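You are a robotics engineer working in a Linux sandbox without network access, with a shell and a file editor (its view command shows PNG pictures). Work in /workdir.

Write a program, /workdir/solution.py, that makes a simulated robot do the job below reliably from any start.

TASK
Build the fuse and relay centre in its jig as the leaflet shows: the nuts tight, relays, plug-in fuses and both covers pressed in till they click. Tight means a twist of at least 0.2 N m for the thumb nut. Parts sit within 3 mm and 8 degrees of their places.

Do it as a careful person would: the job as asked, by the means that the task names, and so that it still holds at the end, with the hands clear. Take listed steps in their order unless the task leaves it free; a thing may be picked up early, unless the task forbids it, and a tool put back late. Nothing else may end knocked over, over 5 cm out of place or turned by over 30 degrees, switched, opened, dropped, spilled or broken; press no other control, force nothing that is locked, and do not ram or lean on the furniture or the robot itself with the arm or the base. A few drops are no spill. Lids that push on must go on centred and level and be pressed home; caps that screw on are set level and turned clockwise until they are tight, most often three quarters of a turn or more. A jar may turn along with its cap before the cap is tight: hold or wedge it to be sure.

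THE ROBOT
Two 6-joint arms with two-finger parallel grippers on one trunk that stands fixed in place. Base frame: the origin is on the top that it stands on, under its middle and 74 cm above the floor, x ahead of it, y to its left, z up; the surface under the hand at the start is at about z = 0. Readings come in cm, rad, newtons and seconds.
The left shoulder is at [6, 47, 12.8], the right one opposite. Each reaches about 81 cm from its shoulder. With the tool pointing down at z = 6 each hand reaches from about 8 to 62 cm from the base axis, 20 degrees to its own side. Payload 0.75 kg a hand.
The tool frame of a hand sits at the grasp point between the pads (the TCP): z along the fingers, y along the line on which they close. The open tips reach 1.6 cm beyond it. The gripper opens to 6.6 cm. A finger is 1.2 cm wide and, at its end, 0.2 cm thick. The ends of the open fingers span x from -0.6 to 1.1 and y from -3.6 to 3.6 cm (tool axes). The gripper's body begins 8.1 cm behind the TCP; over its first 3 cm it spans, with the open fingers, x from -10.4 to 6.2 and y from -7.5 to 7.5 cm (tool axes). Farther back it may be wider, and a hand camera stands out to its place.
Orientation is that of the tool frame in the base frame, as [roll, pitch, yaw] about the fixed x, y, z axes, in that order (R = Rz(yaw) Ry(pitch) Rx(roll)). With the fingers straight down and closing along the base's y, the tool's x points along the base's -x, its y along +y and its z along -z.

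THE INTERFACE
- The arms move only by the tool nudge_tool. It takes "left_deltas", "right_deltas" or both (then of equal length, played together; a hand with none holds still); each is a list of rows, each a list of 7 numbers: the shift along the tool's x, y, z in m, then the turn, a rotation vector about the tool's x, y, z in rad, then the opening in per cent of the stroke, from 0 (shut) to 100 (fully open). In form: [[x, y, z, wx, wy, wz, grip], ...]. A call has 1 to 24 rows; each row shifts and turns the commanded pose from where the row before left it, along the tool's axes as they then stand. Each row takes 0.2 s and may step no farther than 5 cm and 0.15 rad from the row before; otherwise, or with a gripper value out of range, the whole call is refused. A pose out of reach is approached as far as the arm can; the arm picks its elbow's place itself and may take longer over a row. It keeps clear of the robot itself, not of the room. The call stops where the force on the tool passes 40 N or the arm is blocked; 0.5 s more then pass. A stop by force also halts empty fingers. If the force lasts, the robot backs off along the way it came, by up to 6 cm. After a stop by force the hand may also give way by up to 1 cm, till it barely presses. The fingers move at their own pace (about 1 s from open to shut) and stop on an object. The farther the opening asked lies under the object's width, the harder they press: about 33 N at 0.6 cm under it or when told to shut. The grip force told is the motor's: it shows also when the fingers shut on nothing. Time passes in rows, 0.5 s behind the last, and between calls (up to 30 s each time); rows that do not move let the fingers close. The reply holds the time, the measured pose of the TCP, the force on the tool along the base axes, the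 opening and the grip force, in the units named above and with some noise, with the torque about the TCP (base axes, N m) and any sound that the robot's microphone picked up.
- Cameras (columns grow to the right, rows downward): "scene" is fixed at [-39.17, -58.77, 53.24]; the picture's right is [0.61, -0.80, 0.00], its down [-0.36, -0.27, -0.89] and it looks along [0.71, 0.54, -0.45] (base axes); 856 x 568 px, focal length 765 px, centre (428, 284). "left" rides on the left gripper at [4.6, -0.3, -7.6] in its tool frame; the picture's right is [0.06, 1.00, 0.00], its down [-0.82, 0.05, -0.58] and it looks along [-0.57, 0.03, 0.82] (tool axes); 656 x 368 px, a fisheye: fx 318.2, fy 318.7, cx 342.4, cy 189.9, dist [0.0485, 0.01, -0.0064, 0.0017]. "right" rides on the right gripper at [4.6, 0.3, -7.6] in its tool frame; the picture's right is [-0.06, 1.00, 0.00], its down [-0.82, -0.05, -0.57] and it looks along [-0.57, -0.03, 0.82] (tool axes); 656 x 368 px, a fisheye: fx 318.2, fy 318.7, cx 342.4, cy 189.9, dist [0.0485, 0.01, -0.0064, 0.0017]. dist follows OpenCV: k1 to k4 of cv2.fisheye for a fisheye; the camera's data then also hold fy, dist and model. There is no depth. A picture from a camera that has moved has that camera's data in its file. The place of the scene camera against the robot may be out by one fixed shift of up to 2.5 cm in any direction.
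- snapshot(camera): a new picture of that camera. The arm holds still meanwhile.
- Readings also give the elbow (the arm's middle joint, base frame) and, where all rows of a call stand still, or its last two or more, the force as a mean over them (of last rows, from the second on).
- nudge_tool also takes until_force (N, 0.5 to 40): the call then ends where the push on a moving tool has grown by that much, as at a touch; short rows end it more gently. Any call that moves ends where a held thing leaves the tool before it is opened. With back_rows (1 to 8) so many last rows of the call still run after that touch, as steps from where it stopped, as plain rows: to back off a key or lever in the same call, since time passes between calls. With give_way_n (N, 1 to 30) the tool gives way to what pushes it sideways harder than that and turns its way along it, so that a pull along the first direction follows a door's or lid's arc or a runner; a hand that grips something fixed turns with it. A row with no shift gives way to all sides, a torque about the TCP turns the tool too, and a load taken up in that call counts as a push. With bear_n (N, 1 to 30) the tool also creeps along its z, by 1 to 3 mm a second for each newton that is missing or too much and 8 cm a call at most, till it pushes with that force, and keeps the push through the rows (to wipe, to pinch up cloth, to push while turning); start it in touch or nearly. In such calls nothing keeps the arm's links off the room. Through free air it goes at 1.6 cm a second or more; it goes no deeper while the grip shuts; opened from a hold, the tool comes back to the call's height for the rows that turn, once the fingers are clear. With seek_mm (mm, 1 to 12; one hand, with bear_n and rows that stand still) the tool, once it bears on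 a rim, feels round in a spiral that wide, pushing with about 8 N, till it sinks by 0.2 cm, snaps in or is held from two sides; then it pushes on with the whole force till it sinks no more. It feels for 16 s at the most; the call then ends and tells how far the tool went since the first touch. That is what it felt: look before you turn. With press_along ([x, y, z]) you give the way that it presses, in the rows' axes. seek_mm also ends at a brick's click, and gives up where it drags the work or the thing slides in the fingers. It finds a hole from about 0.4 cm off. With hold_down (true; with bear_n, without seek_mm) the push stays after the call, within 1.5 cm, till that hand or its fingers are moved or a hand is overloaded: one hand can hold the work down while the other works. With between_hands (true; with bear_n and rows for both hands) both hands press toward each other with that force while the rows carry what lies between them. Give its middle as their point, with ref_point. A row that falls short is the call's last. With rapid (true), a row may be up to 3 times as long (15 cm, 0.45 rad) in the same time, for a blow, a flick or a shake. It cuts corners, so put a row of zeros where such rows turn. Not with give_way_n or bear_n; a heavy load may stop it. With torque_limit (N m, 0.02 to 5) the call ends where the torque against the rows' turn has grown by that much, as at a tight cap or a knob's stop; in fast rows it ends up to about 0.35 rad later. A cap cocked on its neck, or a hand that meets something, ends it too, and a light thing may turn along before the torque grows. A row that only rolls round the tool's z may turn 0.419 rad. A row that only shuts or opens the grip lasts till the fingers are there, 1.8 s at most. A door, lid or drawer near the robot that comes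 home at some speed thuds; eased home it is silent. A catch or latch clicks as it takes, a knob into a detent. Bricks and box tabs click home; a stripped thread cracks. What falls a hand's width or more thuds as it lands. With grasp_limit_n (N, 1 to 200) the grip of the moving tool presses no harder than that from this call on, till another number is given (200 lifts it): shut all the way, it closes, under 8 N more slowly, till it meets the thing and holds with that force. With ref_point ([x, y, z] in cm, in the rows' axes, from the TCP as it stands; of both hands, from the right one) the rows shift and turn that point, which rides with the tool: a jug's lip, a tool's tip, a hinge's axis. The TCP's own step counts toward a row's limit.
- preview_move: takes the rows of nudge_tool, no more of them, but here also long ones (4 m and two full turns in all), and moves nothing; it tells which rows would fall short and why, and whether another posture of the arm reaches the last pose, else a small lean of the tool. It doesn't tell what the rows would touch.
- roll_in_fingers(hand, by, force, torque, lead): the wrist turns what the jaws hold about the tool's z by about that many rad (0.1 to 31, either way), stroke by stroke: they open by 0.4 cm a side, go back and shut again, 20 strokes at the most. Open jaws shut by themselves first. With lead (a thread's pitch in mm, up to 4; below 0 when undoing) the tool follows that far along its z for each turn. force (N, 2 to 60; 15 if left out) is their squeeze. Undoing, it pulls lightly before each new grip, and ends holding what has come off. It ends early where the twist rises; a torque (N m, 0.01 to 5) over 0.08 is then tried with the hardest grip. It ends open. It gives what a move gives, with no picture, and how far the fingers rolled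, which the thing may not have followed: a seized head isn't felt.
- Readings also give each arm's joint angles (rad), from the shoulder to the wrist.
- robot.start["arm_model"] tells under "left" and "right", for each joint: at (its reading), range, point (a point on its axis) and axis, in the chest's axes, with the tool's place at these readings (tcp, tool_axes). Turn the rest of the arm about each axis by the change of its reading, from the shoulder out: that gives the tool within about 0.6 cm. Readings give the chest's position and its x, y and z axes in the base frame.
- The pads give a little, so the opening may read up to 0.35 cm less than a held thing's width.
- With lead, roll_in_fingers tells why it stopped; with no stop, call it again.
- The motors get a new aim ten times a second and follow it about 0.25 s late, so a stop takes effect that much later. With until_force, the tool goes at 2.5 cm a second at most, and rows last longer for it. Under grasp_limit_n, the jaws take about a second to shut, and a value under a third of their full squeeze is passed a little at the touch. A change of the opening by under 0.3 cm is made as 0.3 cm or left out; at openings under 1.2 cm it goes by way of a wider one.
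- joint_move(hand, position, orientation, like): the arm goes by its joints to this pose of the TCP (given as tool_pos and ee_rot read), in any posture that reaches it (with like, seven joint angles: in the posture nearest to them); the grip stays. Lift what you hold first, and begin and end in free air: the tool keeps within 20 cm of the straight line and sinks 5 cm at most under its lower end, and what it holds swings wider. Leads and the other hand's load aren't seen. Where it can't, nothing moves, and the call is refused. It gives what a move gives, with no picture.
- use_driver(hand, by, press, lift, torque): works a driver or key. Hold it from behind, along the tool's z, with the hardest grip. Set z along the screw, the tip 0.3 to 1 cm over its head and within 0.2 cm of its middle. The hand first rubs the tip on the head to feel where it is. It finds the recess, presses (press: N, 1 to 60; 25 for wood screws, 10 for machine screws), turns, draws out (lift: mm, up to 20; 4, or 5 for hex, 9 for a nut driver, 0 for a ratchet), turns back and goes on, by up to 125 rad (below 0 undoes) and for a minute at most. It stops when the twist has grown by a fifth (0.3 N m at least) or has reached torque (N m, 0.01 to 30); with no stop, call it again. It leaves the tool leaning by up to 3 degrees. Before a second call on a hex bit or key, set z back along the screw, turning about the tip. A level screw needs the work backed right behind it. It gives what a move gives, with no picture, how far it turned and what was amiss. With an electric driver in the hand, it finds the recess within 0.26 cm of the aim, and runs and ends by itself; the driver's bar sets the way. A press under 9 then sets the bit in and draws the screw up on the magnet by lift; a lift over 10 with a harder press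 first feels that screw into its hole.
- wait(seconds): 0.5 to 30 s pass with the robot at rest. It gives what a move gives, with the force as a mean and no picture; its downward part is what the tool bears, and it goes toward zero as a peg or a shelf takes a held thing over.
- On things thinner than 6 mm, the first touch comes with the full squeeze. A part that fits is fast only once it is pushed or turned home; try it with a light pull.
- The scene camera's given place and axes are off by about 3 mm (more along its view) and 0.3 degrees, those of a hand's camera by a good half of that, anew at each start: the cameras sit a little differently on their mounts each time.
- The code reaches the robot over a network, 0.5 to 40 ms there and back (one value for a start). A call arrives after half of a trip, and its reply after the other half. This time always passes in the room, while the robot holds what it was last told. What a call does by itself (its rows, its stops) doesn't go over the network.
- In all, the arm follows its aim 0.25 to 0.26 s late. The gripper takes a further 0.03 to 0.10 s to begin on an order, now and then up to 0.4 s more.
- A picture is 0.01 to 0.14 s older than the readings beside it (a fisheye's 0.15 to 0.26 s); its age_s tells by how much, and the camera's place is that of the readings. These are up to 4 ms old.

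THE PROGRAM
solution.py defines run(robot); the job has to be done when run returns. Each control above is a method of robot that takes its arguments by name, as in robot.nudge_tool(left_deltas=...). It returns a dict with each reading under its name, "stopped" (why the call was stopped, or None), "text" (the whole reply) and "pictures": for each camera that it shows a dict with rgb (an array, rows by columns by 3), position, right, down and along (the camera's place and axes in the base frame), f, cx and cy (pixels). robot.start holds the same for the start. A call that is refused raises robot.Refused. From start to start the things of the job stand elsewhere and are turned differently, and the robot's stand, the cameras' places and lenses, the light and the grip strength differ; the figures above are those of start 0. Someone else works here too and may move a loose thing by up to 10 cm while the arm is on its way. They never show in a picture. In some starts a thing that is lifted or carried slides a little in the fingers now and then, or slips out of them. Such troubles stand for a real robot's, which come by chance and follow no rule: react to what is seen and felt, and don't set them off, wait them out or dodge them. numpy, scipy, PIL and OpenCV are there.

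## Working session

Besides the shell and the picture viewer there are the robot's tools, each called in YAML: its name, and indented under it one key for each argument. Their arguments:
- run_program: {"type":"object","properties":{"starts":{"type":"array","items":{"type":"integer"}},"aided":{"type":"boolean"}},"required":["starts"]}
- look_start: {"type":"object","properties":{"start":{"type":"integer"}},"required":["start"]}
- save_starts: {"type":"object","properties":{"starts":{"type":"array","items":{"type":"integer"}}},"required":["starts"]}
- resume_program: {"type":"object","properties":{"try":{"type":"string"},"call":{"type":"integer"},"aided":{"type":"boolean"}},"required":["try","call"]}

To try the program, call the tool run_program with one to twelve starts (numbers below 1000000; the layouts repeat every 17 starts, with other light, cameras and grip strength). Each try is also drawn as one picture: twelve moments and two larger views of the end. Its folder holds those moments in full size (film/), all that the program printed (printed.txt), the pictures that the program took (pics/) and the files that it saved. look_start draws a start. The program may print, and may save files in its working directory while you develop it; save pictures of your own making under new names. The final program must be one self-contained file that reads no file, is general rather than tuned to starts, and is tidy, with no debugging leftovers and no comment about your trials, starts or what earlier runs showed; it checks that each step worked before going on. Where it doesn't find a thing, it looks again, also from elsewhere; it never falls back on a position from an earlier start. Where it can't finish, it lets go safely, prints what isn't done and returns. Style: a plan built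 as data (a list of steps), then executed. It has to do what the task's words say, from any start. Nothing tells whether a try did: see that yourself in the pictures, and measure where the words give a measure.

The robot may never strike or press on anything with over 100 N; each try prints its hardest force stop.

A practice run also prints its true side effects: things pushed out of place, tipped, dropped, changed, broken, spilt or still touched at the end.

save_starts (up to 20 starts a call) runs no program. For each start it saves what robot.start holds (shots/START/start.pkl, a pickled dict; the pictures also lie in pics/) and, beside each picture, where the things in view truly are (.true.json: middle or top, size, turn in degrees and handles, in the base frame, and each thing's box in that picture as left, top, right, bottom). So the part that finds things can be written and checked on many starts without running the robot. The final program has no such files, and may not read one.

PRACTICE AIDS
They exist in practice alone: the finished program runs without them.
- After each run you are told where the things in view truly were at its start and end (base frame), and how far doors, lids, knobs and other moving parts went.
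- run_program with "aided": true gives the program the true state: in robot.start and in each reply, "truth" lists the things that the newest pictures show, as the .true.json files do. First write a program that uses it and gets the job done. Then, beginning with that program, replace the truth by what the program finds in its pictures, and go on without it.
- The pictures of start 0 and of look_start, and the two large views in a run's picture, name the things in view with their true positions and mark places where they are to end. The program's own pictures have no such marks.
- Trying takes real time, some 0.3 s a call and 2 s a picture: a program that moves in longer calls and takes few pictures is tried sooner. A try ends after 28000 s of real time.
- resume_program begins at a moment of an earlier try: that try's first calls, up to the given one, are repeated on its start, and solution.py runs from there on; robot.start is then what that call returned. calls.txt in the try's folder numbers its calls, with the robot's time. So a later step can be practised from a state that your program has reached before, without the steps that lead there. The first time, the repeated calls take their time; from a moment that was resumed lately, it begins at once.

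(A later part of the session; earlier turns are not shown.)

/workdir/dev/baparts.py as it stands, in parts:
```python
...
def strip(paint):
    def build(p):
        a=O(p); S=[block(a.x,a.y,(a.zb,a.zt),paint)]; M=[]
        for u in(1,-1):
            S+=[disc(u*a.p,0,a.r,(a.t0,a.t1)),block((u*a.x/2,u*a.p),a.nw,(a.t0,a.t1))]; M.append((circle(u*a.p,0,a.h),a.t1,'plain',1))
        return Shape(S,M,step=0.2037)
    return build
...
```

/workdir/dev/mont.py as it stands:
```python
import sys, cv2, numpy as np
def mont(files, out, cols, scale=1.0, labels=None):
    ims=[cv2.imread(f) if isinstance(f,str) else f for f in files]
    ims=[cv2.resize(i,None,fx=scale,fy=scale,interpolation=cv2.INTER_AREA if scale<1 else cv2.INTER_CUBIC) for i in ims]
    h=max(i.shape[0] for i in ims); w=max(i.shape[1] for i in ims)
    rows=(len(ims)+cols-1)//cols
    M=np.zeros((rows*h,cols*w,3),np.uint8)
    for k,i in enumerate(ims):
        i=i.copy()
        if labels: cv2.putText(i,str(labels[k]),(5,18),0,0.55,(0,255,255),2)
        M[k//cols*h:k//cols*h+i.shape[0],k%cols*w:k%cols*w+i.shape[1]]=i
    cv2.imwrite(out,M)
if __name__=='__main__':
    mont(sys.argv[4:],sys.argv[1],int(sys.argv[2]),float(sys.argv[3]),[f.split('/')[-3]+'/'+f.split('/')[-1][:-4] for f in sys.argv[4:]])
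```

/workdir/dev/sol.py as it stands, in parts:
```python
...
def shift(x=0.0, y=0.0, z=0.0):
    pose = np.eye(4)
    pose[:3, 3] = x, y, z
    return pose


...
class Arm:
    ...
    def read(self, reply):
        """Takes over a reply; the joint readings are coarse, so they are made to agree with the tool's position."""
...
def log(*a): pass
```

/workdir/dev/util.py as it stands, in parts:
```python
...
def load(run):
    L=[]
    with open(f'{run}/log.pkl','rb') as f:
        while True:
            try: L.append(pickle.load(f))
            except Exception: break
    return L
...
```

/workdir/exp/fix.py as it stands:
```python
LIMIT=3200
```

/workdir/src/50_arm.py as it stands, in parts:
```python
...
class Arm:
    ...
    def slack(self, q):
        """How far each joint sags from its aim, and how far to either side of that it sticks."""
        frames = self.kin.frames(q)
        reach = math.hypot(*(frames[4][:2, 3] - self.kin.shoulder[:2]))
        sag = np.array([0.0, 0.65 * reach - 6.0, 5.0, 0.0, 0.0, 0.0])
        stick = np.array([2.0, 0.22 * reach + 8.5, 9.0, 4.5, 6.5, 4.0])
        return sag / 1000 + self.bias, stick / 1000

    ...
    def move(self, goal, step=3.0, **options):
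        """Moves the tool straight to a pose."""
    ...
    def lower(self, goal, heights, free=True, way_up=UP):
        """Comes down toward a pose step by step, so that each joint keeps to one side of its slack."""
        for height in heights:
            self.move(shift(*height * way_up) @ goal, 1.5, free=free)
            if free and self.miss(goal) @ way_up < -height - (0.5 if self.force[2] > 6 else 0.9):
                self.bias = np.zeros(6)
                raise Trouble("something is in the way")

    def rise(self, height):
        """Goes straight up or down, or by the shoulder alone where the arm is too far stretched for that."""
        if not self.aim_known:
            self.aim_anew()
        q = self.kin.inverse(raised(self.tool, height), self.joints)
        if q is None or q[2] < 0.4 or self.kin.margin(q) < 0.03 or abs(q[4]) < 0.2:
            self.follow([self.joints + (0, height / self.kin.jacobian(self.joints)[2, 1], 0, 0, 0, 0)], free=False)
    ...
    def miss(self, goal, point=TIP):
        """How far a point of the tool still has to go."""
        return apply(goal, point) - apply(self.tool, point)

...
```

```bash
cd /workdir; export OMP_NUM_THREADS=1 OPENBLAS_NUM_THREADS=1; grep -n -A28 "CKPT 30 A fuse, far row" runs/051_start209/log.txt | cut -c1-150 | head -40; cat dev/util.py | head -30
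```

```text
450:1346 CKPT 30 A fuse, far row t=1804 cpu=89 real=2566
451-1352   examine 30 A fuse 2 [ 46.49 -40.05   0.52] up [-1.   -0.01  0.  ] score 0.67 doubt 0.63 odd 0.00
452-1352   move False right cost 2.25 tilts 1 0 width 2.9 [ 46.5 -46.9   1.7]
453-1355    last look 0.71 (was 0.67) seen 105 [-0.05  0.03  0.07]
454-1361    at grip [0.09 0.09 0.05] [ 0.3 -0.3  1.5]
455-1362    shut 2.78 2.9
456-1365    in hand 0.78 seen 87 [ 0.012 -0.023  0.018 -0.     0.008 -0.003]
457-1368    in hand 0.81 seen 87 [ 0.012 -0.021  0.005 -0.     0.001 -0.003]
458-1372    put down [-0.04 -0.12 -0.1 ] [-8.7  0.3  2.7]
459-1377    lies 0.67
460-1377   move True right cost 1.96 tilts 44 45 width 2.9 [ 33.4 -11.1   5.5]
461-1381    last look 0.72 (was 0.67) seen 71 [0.12 0.01 0.01]
462-1387    at grip [-0.03 -0.05  0.01] [ 2.8 -1.5  5.4]
463-1388    shut 2.78 2.9
464-1391    in hand 0.68 seen 34 [ 0.008 -0.004 -0.022 -0.     0.001 -0.001]
465-1395    in hand 0.76 seen 34 [ 0.006 -0.011 -0.003 -0.    -0.018  0.   ]
466-1395    box 0.64 seen 212 [ 0.047 -0.084 -0.05  -0.005 -0.005 -0.001]
467-1402    in hand 0.77 seen 34 [ 0.009 -0.01  -0.017 -0.    -0.02  -0.001]
468-1402    box 0.61 seen 180 [ 0.063 -0.055 -0.055  0.    -0.006 -0.004]
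469-1402    over its place [ 0.04 -0.08 -0.34] [ 0.5  0.1 -0.3]
470-1406    entered [-0.04 -0.16 -0.29] [-0.4 -0.6  8.9]
471-1408    felt [-0.03  0.12  0.06] [1.6 0.5 0.9] None []
472-1408    seated [-0.03  0.12  0.06] [1.6 0.5 0.9]
473-1413    box 0.64 seen 327 [ 0.112 -0.12  -0.036 -0.    -0.011 -0.004]
474-1413    measure 30 A fuse, far row [-0.07 -0.04  0.43] angle 1.6 score 0.79 seen 33
475-1417    box 0.58 seen 354 [ 0.072 -0.014  0.016 -0.001 -0.013 -0.004]
476-1423    touch [-0.13 -0.06  0.16] [0.9 2.  9. ]
477-1424    press 7 [-0.13 -0.06  0.17] [ 0.3  0.6 15.1] []
478-1425    press 14 [-0.13 -0.06  0.21] [-2.1 -0.6 16.1] []
import pickle,sys,os,cv2,numpy as np
sys.path.insert(0,'/workdir/dev')
from mont import mont
np.set_printoptions(precision=3,suppress=True,linewidth=200)
def load(run):
    L=[]
    with open(f'{run}/log.pkl','rb') as f:
        while True:
            try: L.append(pickle.load(f))
            except Exception: break
    return L
def pic(run,n,cam,p):
    p=dict(p)
    f=f"{run}/{p['file']}" if 'file' in p else f"{run}/pics/{n:03d}_{cam}.png"
    p['rgb']=cv2.imread(f)[:,:,::-1].copy()
    return p
def gam(im,g=0.6): return (255*(im/255.)**g).astype(np.uint8)
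def views(run,cams=('left','right')):
    from sol import View
    out=[];last=None
    for n,name,kw,rep,dt in load(run):
        if 'left_tool_pos' in rep: last=rep
        if name=='snapshot' and kw['camera'] in cams:
            c=kw['camera']; v=View(pic(run,n,c,rep['pictures'][c])); v.n=n; v.hand=c; v.rep=last; v.truth=rep.get('truth'); v.run=run
            out.append(v)
    return out
def ortho(v,T,xr,yr,z,step,grid=True,g=0.7):
    from sol import level_grid,sample,apply
    G=level_grid(xr,yr,z,step); px=v.project(apply(T,G))
    im=sample(v.image,px)*v.inside(px)[...,None]
```

```bash
cd /workdir; export OMP_NUM_THREADS=1 OPENBLAS_NUM_THREADS=1; cat > tmp/first.py <<'E'
"""first lowering steps in seat: z after the first look, and after each of the lowering steps"""
import sys,re,glob; sys.path.insert(0,'/workdir/dev')
from util import *
rows=[]
for d in sorted(glob.glob('/workdir/runs/049_*'))+sorted(glob.glob('/workdir/runs/051_*')):
    T=open(d+'/log.txt').read().splitlines()
    L={l[0]:l for l in load(d) if not l[1].startswith('note')}
    name=None; state=0
    for i,l in enumerate(T):
        if 'CKPT' in l: name=l.split('CKPT')[1].split('t=')[0].strip()
        if 'move True' in l: state=1; h=l.split()[3]; tl=l.split('tilts')[1].split()[1]
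        if state==1 and ' box ' in l:
            state=0; n=int(l.split()[0])
            z=[L[k][3][h+'_tool_pos'][2] for k in range(n-1,n+6) if h+'_tool_pos' in L[k][3] and L[k][1]!='snapshot']
            f=[L[k][3][h+'_ft_force'][2] for k in range(n-1,n+6) if h+'_tool_pos' in L[k][3] and L[k][1]!='snapshot']
            rows.append((d[-3:],name,tl,np.diff(z),np.array(f)))
import collections
D=np.array([r[3][:5] for r in rows if len(r[3])>=5])
print(len(D),'mean',D.mean(0),'sd',D.std(0))
rows=[r for r in rows if len(r[3])>=5]
for r in sorted(rows,key=lambda r:-r[3][0])[:14]: print(r[0],r[1],r[2],r[3].round(2),r[4].round(0))
print()
for r in sorted(rows,key=lambda r:r[3][1])[:10]: print(r[0],r[1],r[2],r[3].round(2),r[4].round(0))
E
python3 tmp/first.py 2>&1 | head -40
```

```text
248 mean [-1.436 -0.95  -0.491 -0.396 -0.293] sd [0.371 0.148 0.104 0.107 0.109]
135 stud cover 0 [-0.41 -1.   -0.48 -0.48 -0.17] [ 2. -2.  1.  1.  2.  2.]
131 stud cover 0 [-0.42 -0.71 -0.78 -0.33 -0.21] [-2. -1.  1.  1.  2.  2.]
114 power relay, near row 38 [-0.45 -0.82 -0.5  -0.46 -0.25] [ 2. -1.  2.  4.  2.  2.]
133 power relay, near row 38 [-0.47 -0.9  -0.5  -0.74 -0.25] [1. 2. 2. 3. 0. 1.]
136 stud cover 0 [-0.52 -1.13 -0.51 -0.34 -0.29] [ 1. -3.  1.  1.  2.  2.]
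135 power relay, near row 38 [-0.53 -0.87 -0.46 -0.6  -0.23] [ 0. -1.  3.  3.  3.  2.]
133 stud cover 15 [-0.6  -1.01 -0.57 -0.43 -0.25] [-1.  3.  1.  2.  3.  2.]
209 socket cover 15 [-0.75 -1.19 -0.47 -0.46 -0.46] [-1.  2.  2. -3.  2.  1.]
117 power relay, far row 45 [-0.78 -1.4  -0.32 -0.32 -0.28] [1. 1. 2. 2. 2. 3.]
114 thumb nut 2, near row 0 [-0.79 -1.28 -0.62 -0.33 -0.48] [0. 2. 2. 2. 2. 3.]
209 40 A fuse, far row 38 [-0.79 -0.89 -0.56 -0.38 -0.34] [3. 3. 3. 4. 3. 2.]
114 power relay, far row 38 [-0.81 -0.96 -0.56 -0.31 -0.28] [ 2. -1.  1.  2.  3.  2.]
132 thumb nut 2, near row 0 [-0.81 -1.25 -0.67 -0.41 -0.2 ] [-2.  2.  2.  3.  2.  3.]
209 stud cover 0 [-0.83 -0.98 -0.54 -0.39 -0.26] [ 2. -3.  1.  2.  1.  1.]

209 busbar 0 [-1.19 -1.49 -0.3  -0.35 -0.2 ] [ 2. -1.  2.  2.  1.  3.]
115 thumb nut 2, far row 0 [-1.16 -1.45 -0.08 -0.34 -0.43] [-1.  2.  1.  1.  1.  3.]
116 power relay, near row 38 [-0.96 -1.4  -0.46 -0.45 -0.28] [3. 1. 2. 2. 2. 1.]
117 power relay, far row 45 [-0.78 -1.4  -0.32 -0.32 -0.28] [1. 1. 2. 2. 2. 3.]
114 thumb nut 1, near row 0 [-1.14 -1.35 -0.42 -0.37 -0.39] [-2.  3.  3.  2.  3.  3.]
115 thumb nut 2, near row 0 [-1.11 -1.32 -0.54 -0.16 -0.25] [2. 3. 2. 2. 1. 2.]
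114 thumb nut 2, near row 0 [-0.79 -1.28 -0.62 -0.33 -0.48] [0. 2. 2. 2. 2. 3.]
116 socket cover 0 [-1.36 -1.26 -0.26 -0.73 -0.22] [-2.  2.  1. -4.  1. -3.]
130 20 A fuse, near row 45 [-1.26 -1.26 -0.32 -0.3  -0.26] [3. 2. 3. 3. 3. 5.]
132 thumb nut 2, near row 0 [-0.81 -1.25 -0.67 -0.41 -0.2 ] [-2.  2.  2.  3.  2.  3.]
```

```bash
cd /workdir; ls shots | tr '\n' ' '; grep -n -i leaflet solution.py | head
```

```text
0 1 10 11 12 13 14 15 16 17 18 19 2 3 4 5 6 7 8 9 674:def leaflet_shape():
679:POCKET_TRAY, PEG_TRAY, LEAFLET = pocket_tray_shape(), peg_tray_shape(), leaflet_shape()
681:FIXTURES = [(POCKET_TRAY, range(-90, 90, 3)), (PEG_TRAY, range(-90, 90, 3)), (LEAFLET, range(-40, 41, 2))]
682:# Until the leaflet has been found, the hands keep out of all the room in which it may stand.
1526:    """Draws both hands back from the leaflet and parks them."""
```

```bash
cd /workdir; ls shots/3 shots/3/pics; python3 -c "
import json;d=json.load(open('shots/3/pics/000_scene.true.json'));print(str(d)[:700])"; ls tmp | grep -i leaf; ls dev; sed -n 670,686p solution.py
```

```text
shots/3:
pics
start.pkl

shots/3/pics:
000_left.json
000_left.png
000_left.true.json
000_right.json
000_right.png
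000_right.true.json
000_scene.json
000_scene.png
000_scene.true.json
{'time_s': 0.0, 'things': [{'name': 'copper busbar', 'centre': [26.1, 40.2, 1.5], 'size': [2.0, 7.2, 1.4], 'yaw': 147.0, 'tilt': 0, 'foot_top_z': [0.8, 2.2], 'box': [345, 391, 379, 407]}, {'name': 'strip fuse', 'centre': [18.4, 30.0, 0.7], 'size': [6.9, 1.8, 1.4], 'yaw': -97.0, 'tilt': 0, 'foot_top_z': [0.0, 1.4]}, {'name': 'strip fuse', 'centre': [44.3, 35.3, 0.8], 'size': [6.9, 1.8, 1.4], 'yaw': 12.0, 'tilt': 6, 'foot_top_z': [-0.2, 1.9], 'box': [282, 362, 314, 372]}, {'name': 'power relay', 'centre': [7.9, -7.8, 1.3], 'size': [2.6, 2.8, 3.6], 'yaw': -58.0, 'tilt': 90, 'foot_top_z': [0.0, 2.6], 'box': [527, 308, 542, 323]}, {'name': 'power relay', 'centre': [14.8, -0.5, 1.3], 'size': [2.6,
leaf.py
aims.py
armfit.py
ba.py
ba0.py
babox.py
babox2.py
bacover.py
baparts.py
build.py
clean.py
colours.py
ctl.py
ed.py
endsheet.py
evrec.py
gfit.py
heard.py
live.py
mkclose.py
mont.py
mos.py
mosaic.py
multi.py
nut.py
replay.py
rerun.py
seats.py
show.py
showrec.py
slides.py
sol.py
state.py
tcal.py
tilts.py
tplan.py
tplan2.py
tr.py
util.py
verify.py
    solids += [disc(-7.0, y, 0.32, (0.75, 1.55), "dark") for y in (-6.93, -2.31, 2.31, 6.93)]
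    return Shape(solids, step=0.4)


def leaflet_shape():
    board = Solid(rectangle((-9.4, -9.1), 42.15), 0.17, 26.2, "bright", top_outline=rectangle((5.1, 5.4), 42.15))
    return Shape([block(18.5, 42.15, (0.0, 0.17), "bright"), board], step=0.7)


POCKET_TRAY, PEG_TRAY, LEAFLET = pocket_tray_shape(), peg_tray_shape(), leaflet_shape()
# Each of them with the turns, in degrees, at which it is looked for.
FIXTURES = [(POCKET_TRAY, range(-90, 90, 3)), (PEG_TRAY, range(-90, 90, 3)), (LEAFLET, range(-40, 41, 2))]
# Until the leaflet has been found, the hands keep out of all the room in which it may stand.
FAR_SIDE = Shape([Solid(rectangle((46, 72), 58), 0, 30, weight=0.0, top_outline=rectangle((61, 72), 58))])


# ---------------------------------------------------------------- the loose parts
```

```bash
cd /workdir; cat tmp/leaf.py; ls -la tmp/leaf.py; ls runs | grep -E "^(043|046|049|036)" | tr '\n' ' '; ls runs/049_start113 runs/049_start113/im | head -20; sed -n 1,200p src/72_startup.py
```

```text
import sys; sys.path.insert(0,'dev')
from live import *
ims=[];labs=[]
for k in range(1,13):
    r=f'034_start{k}'; d='runs/'+r; sol.__dict__['_x']=0
    import live; live.rundir=lambda r:'/workdir/runs/'+r
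    b=bench_at(r,130); Lf=[t for t in b.fixtures if t.shape is LEAFLET][0]
    u=np.linspace(0.42,0.02,130)[:,None]; w=np.linspace(4,-21,260)[None]
    G3=np.stack([-9.4+14.5*u+0*w,w+0*u,0.17+26*u+0*w],-1); W=apply(Lf.pose,G3); best=None
    for f in sorted(glob.glob(d+'/im/0[01]*.png')):
        n=int(os.path.basename(f)[:4])
        if n==0 or n>112: continue
        v=view(r,b,n); px=v.project(W); sh=v.shows(px).mean(); sc=sh**4*np.linalg.norm(px[0,0]-px[0,-1])*np.linalg.norm(px[0,0]-px[-1,0])
        if best is None or sc>best[0]: best=(sc,v,px)
    ims.append(np.uint8(sample(best[1].image,best[2]))[:,:,::-1].copy()); labs.append(str(k))
mont(ims,'tmp/m.png',4,1.25,labs)
-rw-r--r-- 1 agent agent 891 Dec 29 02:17 tmp/leaf.py
036_start13 036_start14 036_start15 036_start16 036_start17 036_start19 036_start20 036_start21 036_start24 036_start25 036_start28 036_start29 043_start18 043_start21 043_start22 043_start23 043_start24 043_start25 043_start26 043_start27 043_start30 043_start32 043_start33 043_start34 046_start1028 046_start1029 046_start1030 046_start1031 046_start1032 046_start1033 046_start1034 046_start1035 046_start1036 046_start1037 046_start1038 046_start1039 049_start113 049_start114 049_start115 049_start116 049_start117 049_start130 049_start131 049_start132 049_start133 049_start134 049_start135 049_start136 runs/049_start113:
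calls.txt
ck
film
film.png
im
log.pkl
log.txt
pics
printed.txt
solution.py

runs/049_start113/im:
0000_left.png
0000_right.png
0000_scene.png
0009_left.png
0012_left.png
0015_left.png
0018_left.png
# ---------------------------------------------------------------- getting ready

# Places to look from, for the left arm: the point, its distance, and the tool's yaw and tilt in degrees.
BOX_VIEWS = [((31, 2, 3), 33, 20, -5), ((31, 6, 3), 22, 60, -22), ((31, 10, 3), 21, 0, -22), ((31, 6, 3), 21, -10, 15),
             ((31, 6, 3), 21, -80, 10), ((31, 6, 3), 21, -150, -40), ((31, 6, 3), 22, 130, -40)]

TABLE_VIEWS = [((8, 20, 0), 36, 120, -35), ((32, 38, 0), 36, 120, -35), ((62, 38, 0), 36, 120, -35),
               ((62, 44, 0), 36, 150, -35), ((50, 50, 0), 36, -90, -21), ((44, 26, 0), 36, -90, -21),
               ((32, 26, 0), 36, -120, -21), ((26, 44, 0), 36, -120, -35), ((14, 8, 0), 36, -150, -35)]


def unfold(bench):
    """Draws both hands back from the leaflet and parks them."""
    for arm in bench.arms.values():
        arm.aim_anew()
        arm.move(make_pose(arm.tool, (26.0, arm.tool[1, 3] + 3 * arm.side, 26.0)))
        bench.park(arm)


def look_round(bench, arm, places):
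    views = []
    for (x, y, z), distance, yaw, tilt in places:
        point = np.array([x, y * arm.side, z])
        pose = viewpoint(point, distance, heading(point - arm.kin.shoulder) + arm.side * yaw * DEG, tilt * DEG)
        if arm.reach(pose) is not None:
            with contextlib.suppress(Trouble):
                bench.travel(arm, pose)
                views.append(arm.look())
    return views


def calibrate_arms(bench):
    """Looks at the box from all round with each hand; gives the pictures."""
    sightings, views, box = [], {}, None
    for arm in bench.arms.values():
        views[arm] = look_round(bench, arm, BOX_VIEWS)
        find_fingers(arm, views[arm])
        for view in views[arm]:
            arm.place(view)
            fit = search_box(view)
            if fit.score > 0.55 and fit.seen > 150:
                sightings.append((arm, view.q, inv(view.pose) @ fit.pose))
                box = fit.pose
        if sum(sighting[0] is arm for sighting in sightings) < 3:
            raise Trouble("the box was not found")
    bench.box = Thing(BOX, calibrate(sightings, box))
    for arm in views:
        for view in views[arm]:
            arm.place(view)
    return sum(views.values(), [])
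```

```bash
cd /workdir; export OMP_NUM_THREADS=1 OPENBLAS_NUM_THREADS=1; sed -e "s/for k in range(1,13):/for r in ['049_start115','049_start116','049_start117','049_start135','049_start136','043_start18','043_start21','043_start22']:/" -e "s/r=f'034_start{k}'; /k=int(r.split('start')[1])%17; /" -e "s#'tmp/m.png',4,1.25#'tmp/m.png',4,1.3#" tmp/leaf.py > tmp/leaf2.py; timeout 500 python3 tmp/leaf2.py 2>&1 | tail -5
```

```text
(no output)
```

View /workdir/tmp/m.png

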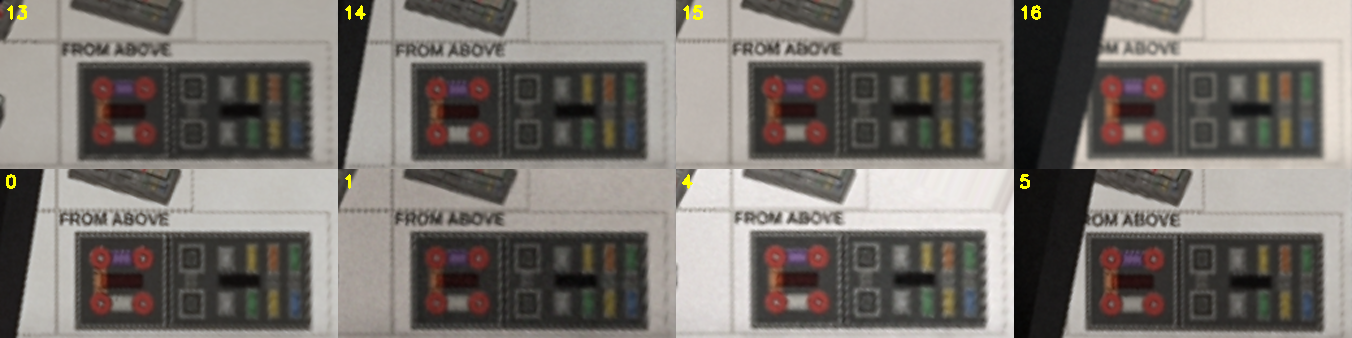

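```bash
cd /workdir; export OMP_NUM_THREADS=1 OPENBLAS_NUM_THREADS=1; cat dev/ed.py | head -20; python3 - <<'E'
import sys; sys.path.insert(0,'dev')
from ed import sub
import inspect
a='''        """Comes down toward a pose step by step, so that each joint keeps to one side of its slack."""
        for height in heights:
            self.move(shift(*height * way_up) @ goal, 1.5, free=free)
            if free and self.miss(goal) @ way_up < -height - (0.5 if self.force[2] > 6 else 0.9):
'''
b='''        """Comes down toward a pose step by step, so that each joint keeps to one side of its slack.

        A step that falls short without meeting any resistance is made a second time.
        """
        for height in heights:
            stop = shift(*height * way_up) @ goal
            self.move(stop, 1.5, free=free)
            if free and self.miss(stop) @ way_up < -0.9 and self.force[2] <= 6:
                log("   lagged", self.miss(stop).round(2), self.force)  # DEV
                self.move(stop, 1.5)
            if free and self.miss(stop) @ way_up < -(0.5 if self.force[2] > 6 else 0.9):
                log("   blocked", self.miss(stop).round(2), self.force)  # DEV
'''
p='src/50_arm.py'; s=open(p).read(); assert s.count(a)==1; open(p,'w').write(s.replace(a,b))
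E
diff old/src_050/50_arm.py src/50_arm.py; python3 dev/build.py exp/rec.py exp/dev.py exp/fix.py
```

```text
import re
def sub(f,a,b,n=1):
    f='/workdir/src/'+f if '/' not in f else f
    s=open(f).read(); assert s.count(a)>=1,(f,a); open(f,'w').write(s.replace(a,b,n))
def func(f,name,new,indent=''):
    """replace a whole def"""
    f='/workdir/src/'+f; s=open(f).read()
    m=re.search(rf'^{indent}def {name}\(.*?(?=^{indent}[^\s]|\Z)' if not indent else rf'^{indent}def {name}\(.*?(?=^{indent}[^\s]|^[^\s]|\Z)',s,re.S|re.M); assert m,name
    tail=re.search(r'\n*\Z',m.group(0)).group(0)
    open(f,'w').write(s[:m.start()]+(new.strip('\n')+tail if new else '')+s[m.end():])
153c153,156
<         """Comes down toward a pose step by step, so that each joint keeps to one side of its slack."""
---
>         """Comes down toward a pose step by step, so that each joint keeps to one side of its slack.
> 
>         A step that falls short without meeting any resistance is made a second time.
>         """
155,156c158,164
<             self.move(shift(*height * way_up) @ goal, 1.5, free=free)
<             if free and self.miss(goal) @ way_up < -height - (0.5 if self.force[2] > 6 else 0.9):
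---
>             stop = shift(*height * way_up) @ goal
>             self.move(stop, 1.5, free=free)
>             if free and self.miss(stop) @ way_up < -0.9 and self.force[2] <= 6:
>                 log("   lagged", self.miss(stop).round(2), self.force)  # DEV
>                 self.move(stop, 1.5)
>             if free and self.miss(stop) @ way_up < -(0.5 if self.force[2] > 6 else 0.9):
>                 log("   blocked", self.miss(stop).round(2), self.force)  # DEV
2603 lines
```

```bash
cd /workdir; for d in runs/049_* runs/046_*; do grep -H TROUBLE $d/log.txt | cut -c1-140; done | sed 's#runs/##; s#/log.txt:# #' | head -50
```

```text
049_start114  870   TROUBLE power relay, near row it did not click
049_start117  949   TROUBLE micro relay, near row stopped in row 1 (right hand): the force on the tool passed its limit at 48 N
049_start130 1300   TROUBLE 30 A fuse, far row no free way
049_start132 1498   TROUBLE socket cover it is no longer where it was
049_start135  232   TROUBLE 100 A strip fuse the fingers did not get down to it
049_start135 1108   TROUBLE micro relay, near row it does not go in
046_start1028  666   TROUBLE thumb nut 2, near row the nut is not tight
046_start1028  686   TROUBLE thumb nut 2, near row the nut is not tight
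046_start1028  708   TROUBLE thumb nut 2, near row the nut is not tight
046_start1028  728   TROUBLE thumb nut 2, near row the nut is not tight
046_start1028  749   TROUBLE thumb nut 2, near row the nut is not tight
046_start1028  772   TROUBLE thumb nut 2, near row the nut is not tight
046_start1029  549   TROUBLE thumb nut 2, far row the nut is not tight
046_start1032  755   TROUBLE power relay, far row it did not click
046_start1033  453   TROUBLE thumb nut 1, near row the nut is not tight
046_start1033  694   TROUBLE thumb nut 2, near row the nut is not tight
046_start1034  623   TROUBLE thumb nut 2, near row the nut is not tight
046_start1034  644   TROUBLE thumb nut 2, near row the nut is not tight
046_start1034  664   TROUBLE thumb nut 2, near row the nut is not tight
046_start1035  545   TROUBLE thumb nut 2, far row the nut is not tight
046_start1035 1015   TROUBLE micro relay, near row it did not click
046_start1036  638   TROUBLE thumb nut 2, near row the nut is not tight
046_start1036  659   TROUBLE thumb nut 2, near row the nut is not tight
046_start1036  683   TROUBLE thumb nut 2, near row the nut is not tight
046_start1038  639   TROUBLE thumb nut 2, far row the nut is not tight
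046_start1039  556   TROUBLE 100 A strip fuse it was not found
046_start1039  874   TROUBLE 100 A strip fuse it was not found
046_start1039 1148   TROUBLE 100 A strip fuse it was not found
046_start1039 1465   TROUBLE 100 A strip fuse it was not found
046_start1039 1836   TROUBLE 100 A strip fuse it was not found
046_start1039 2179   TROUBLE thumb nut 1, near row the nut is not tight
```

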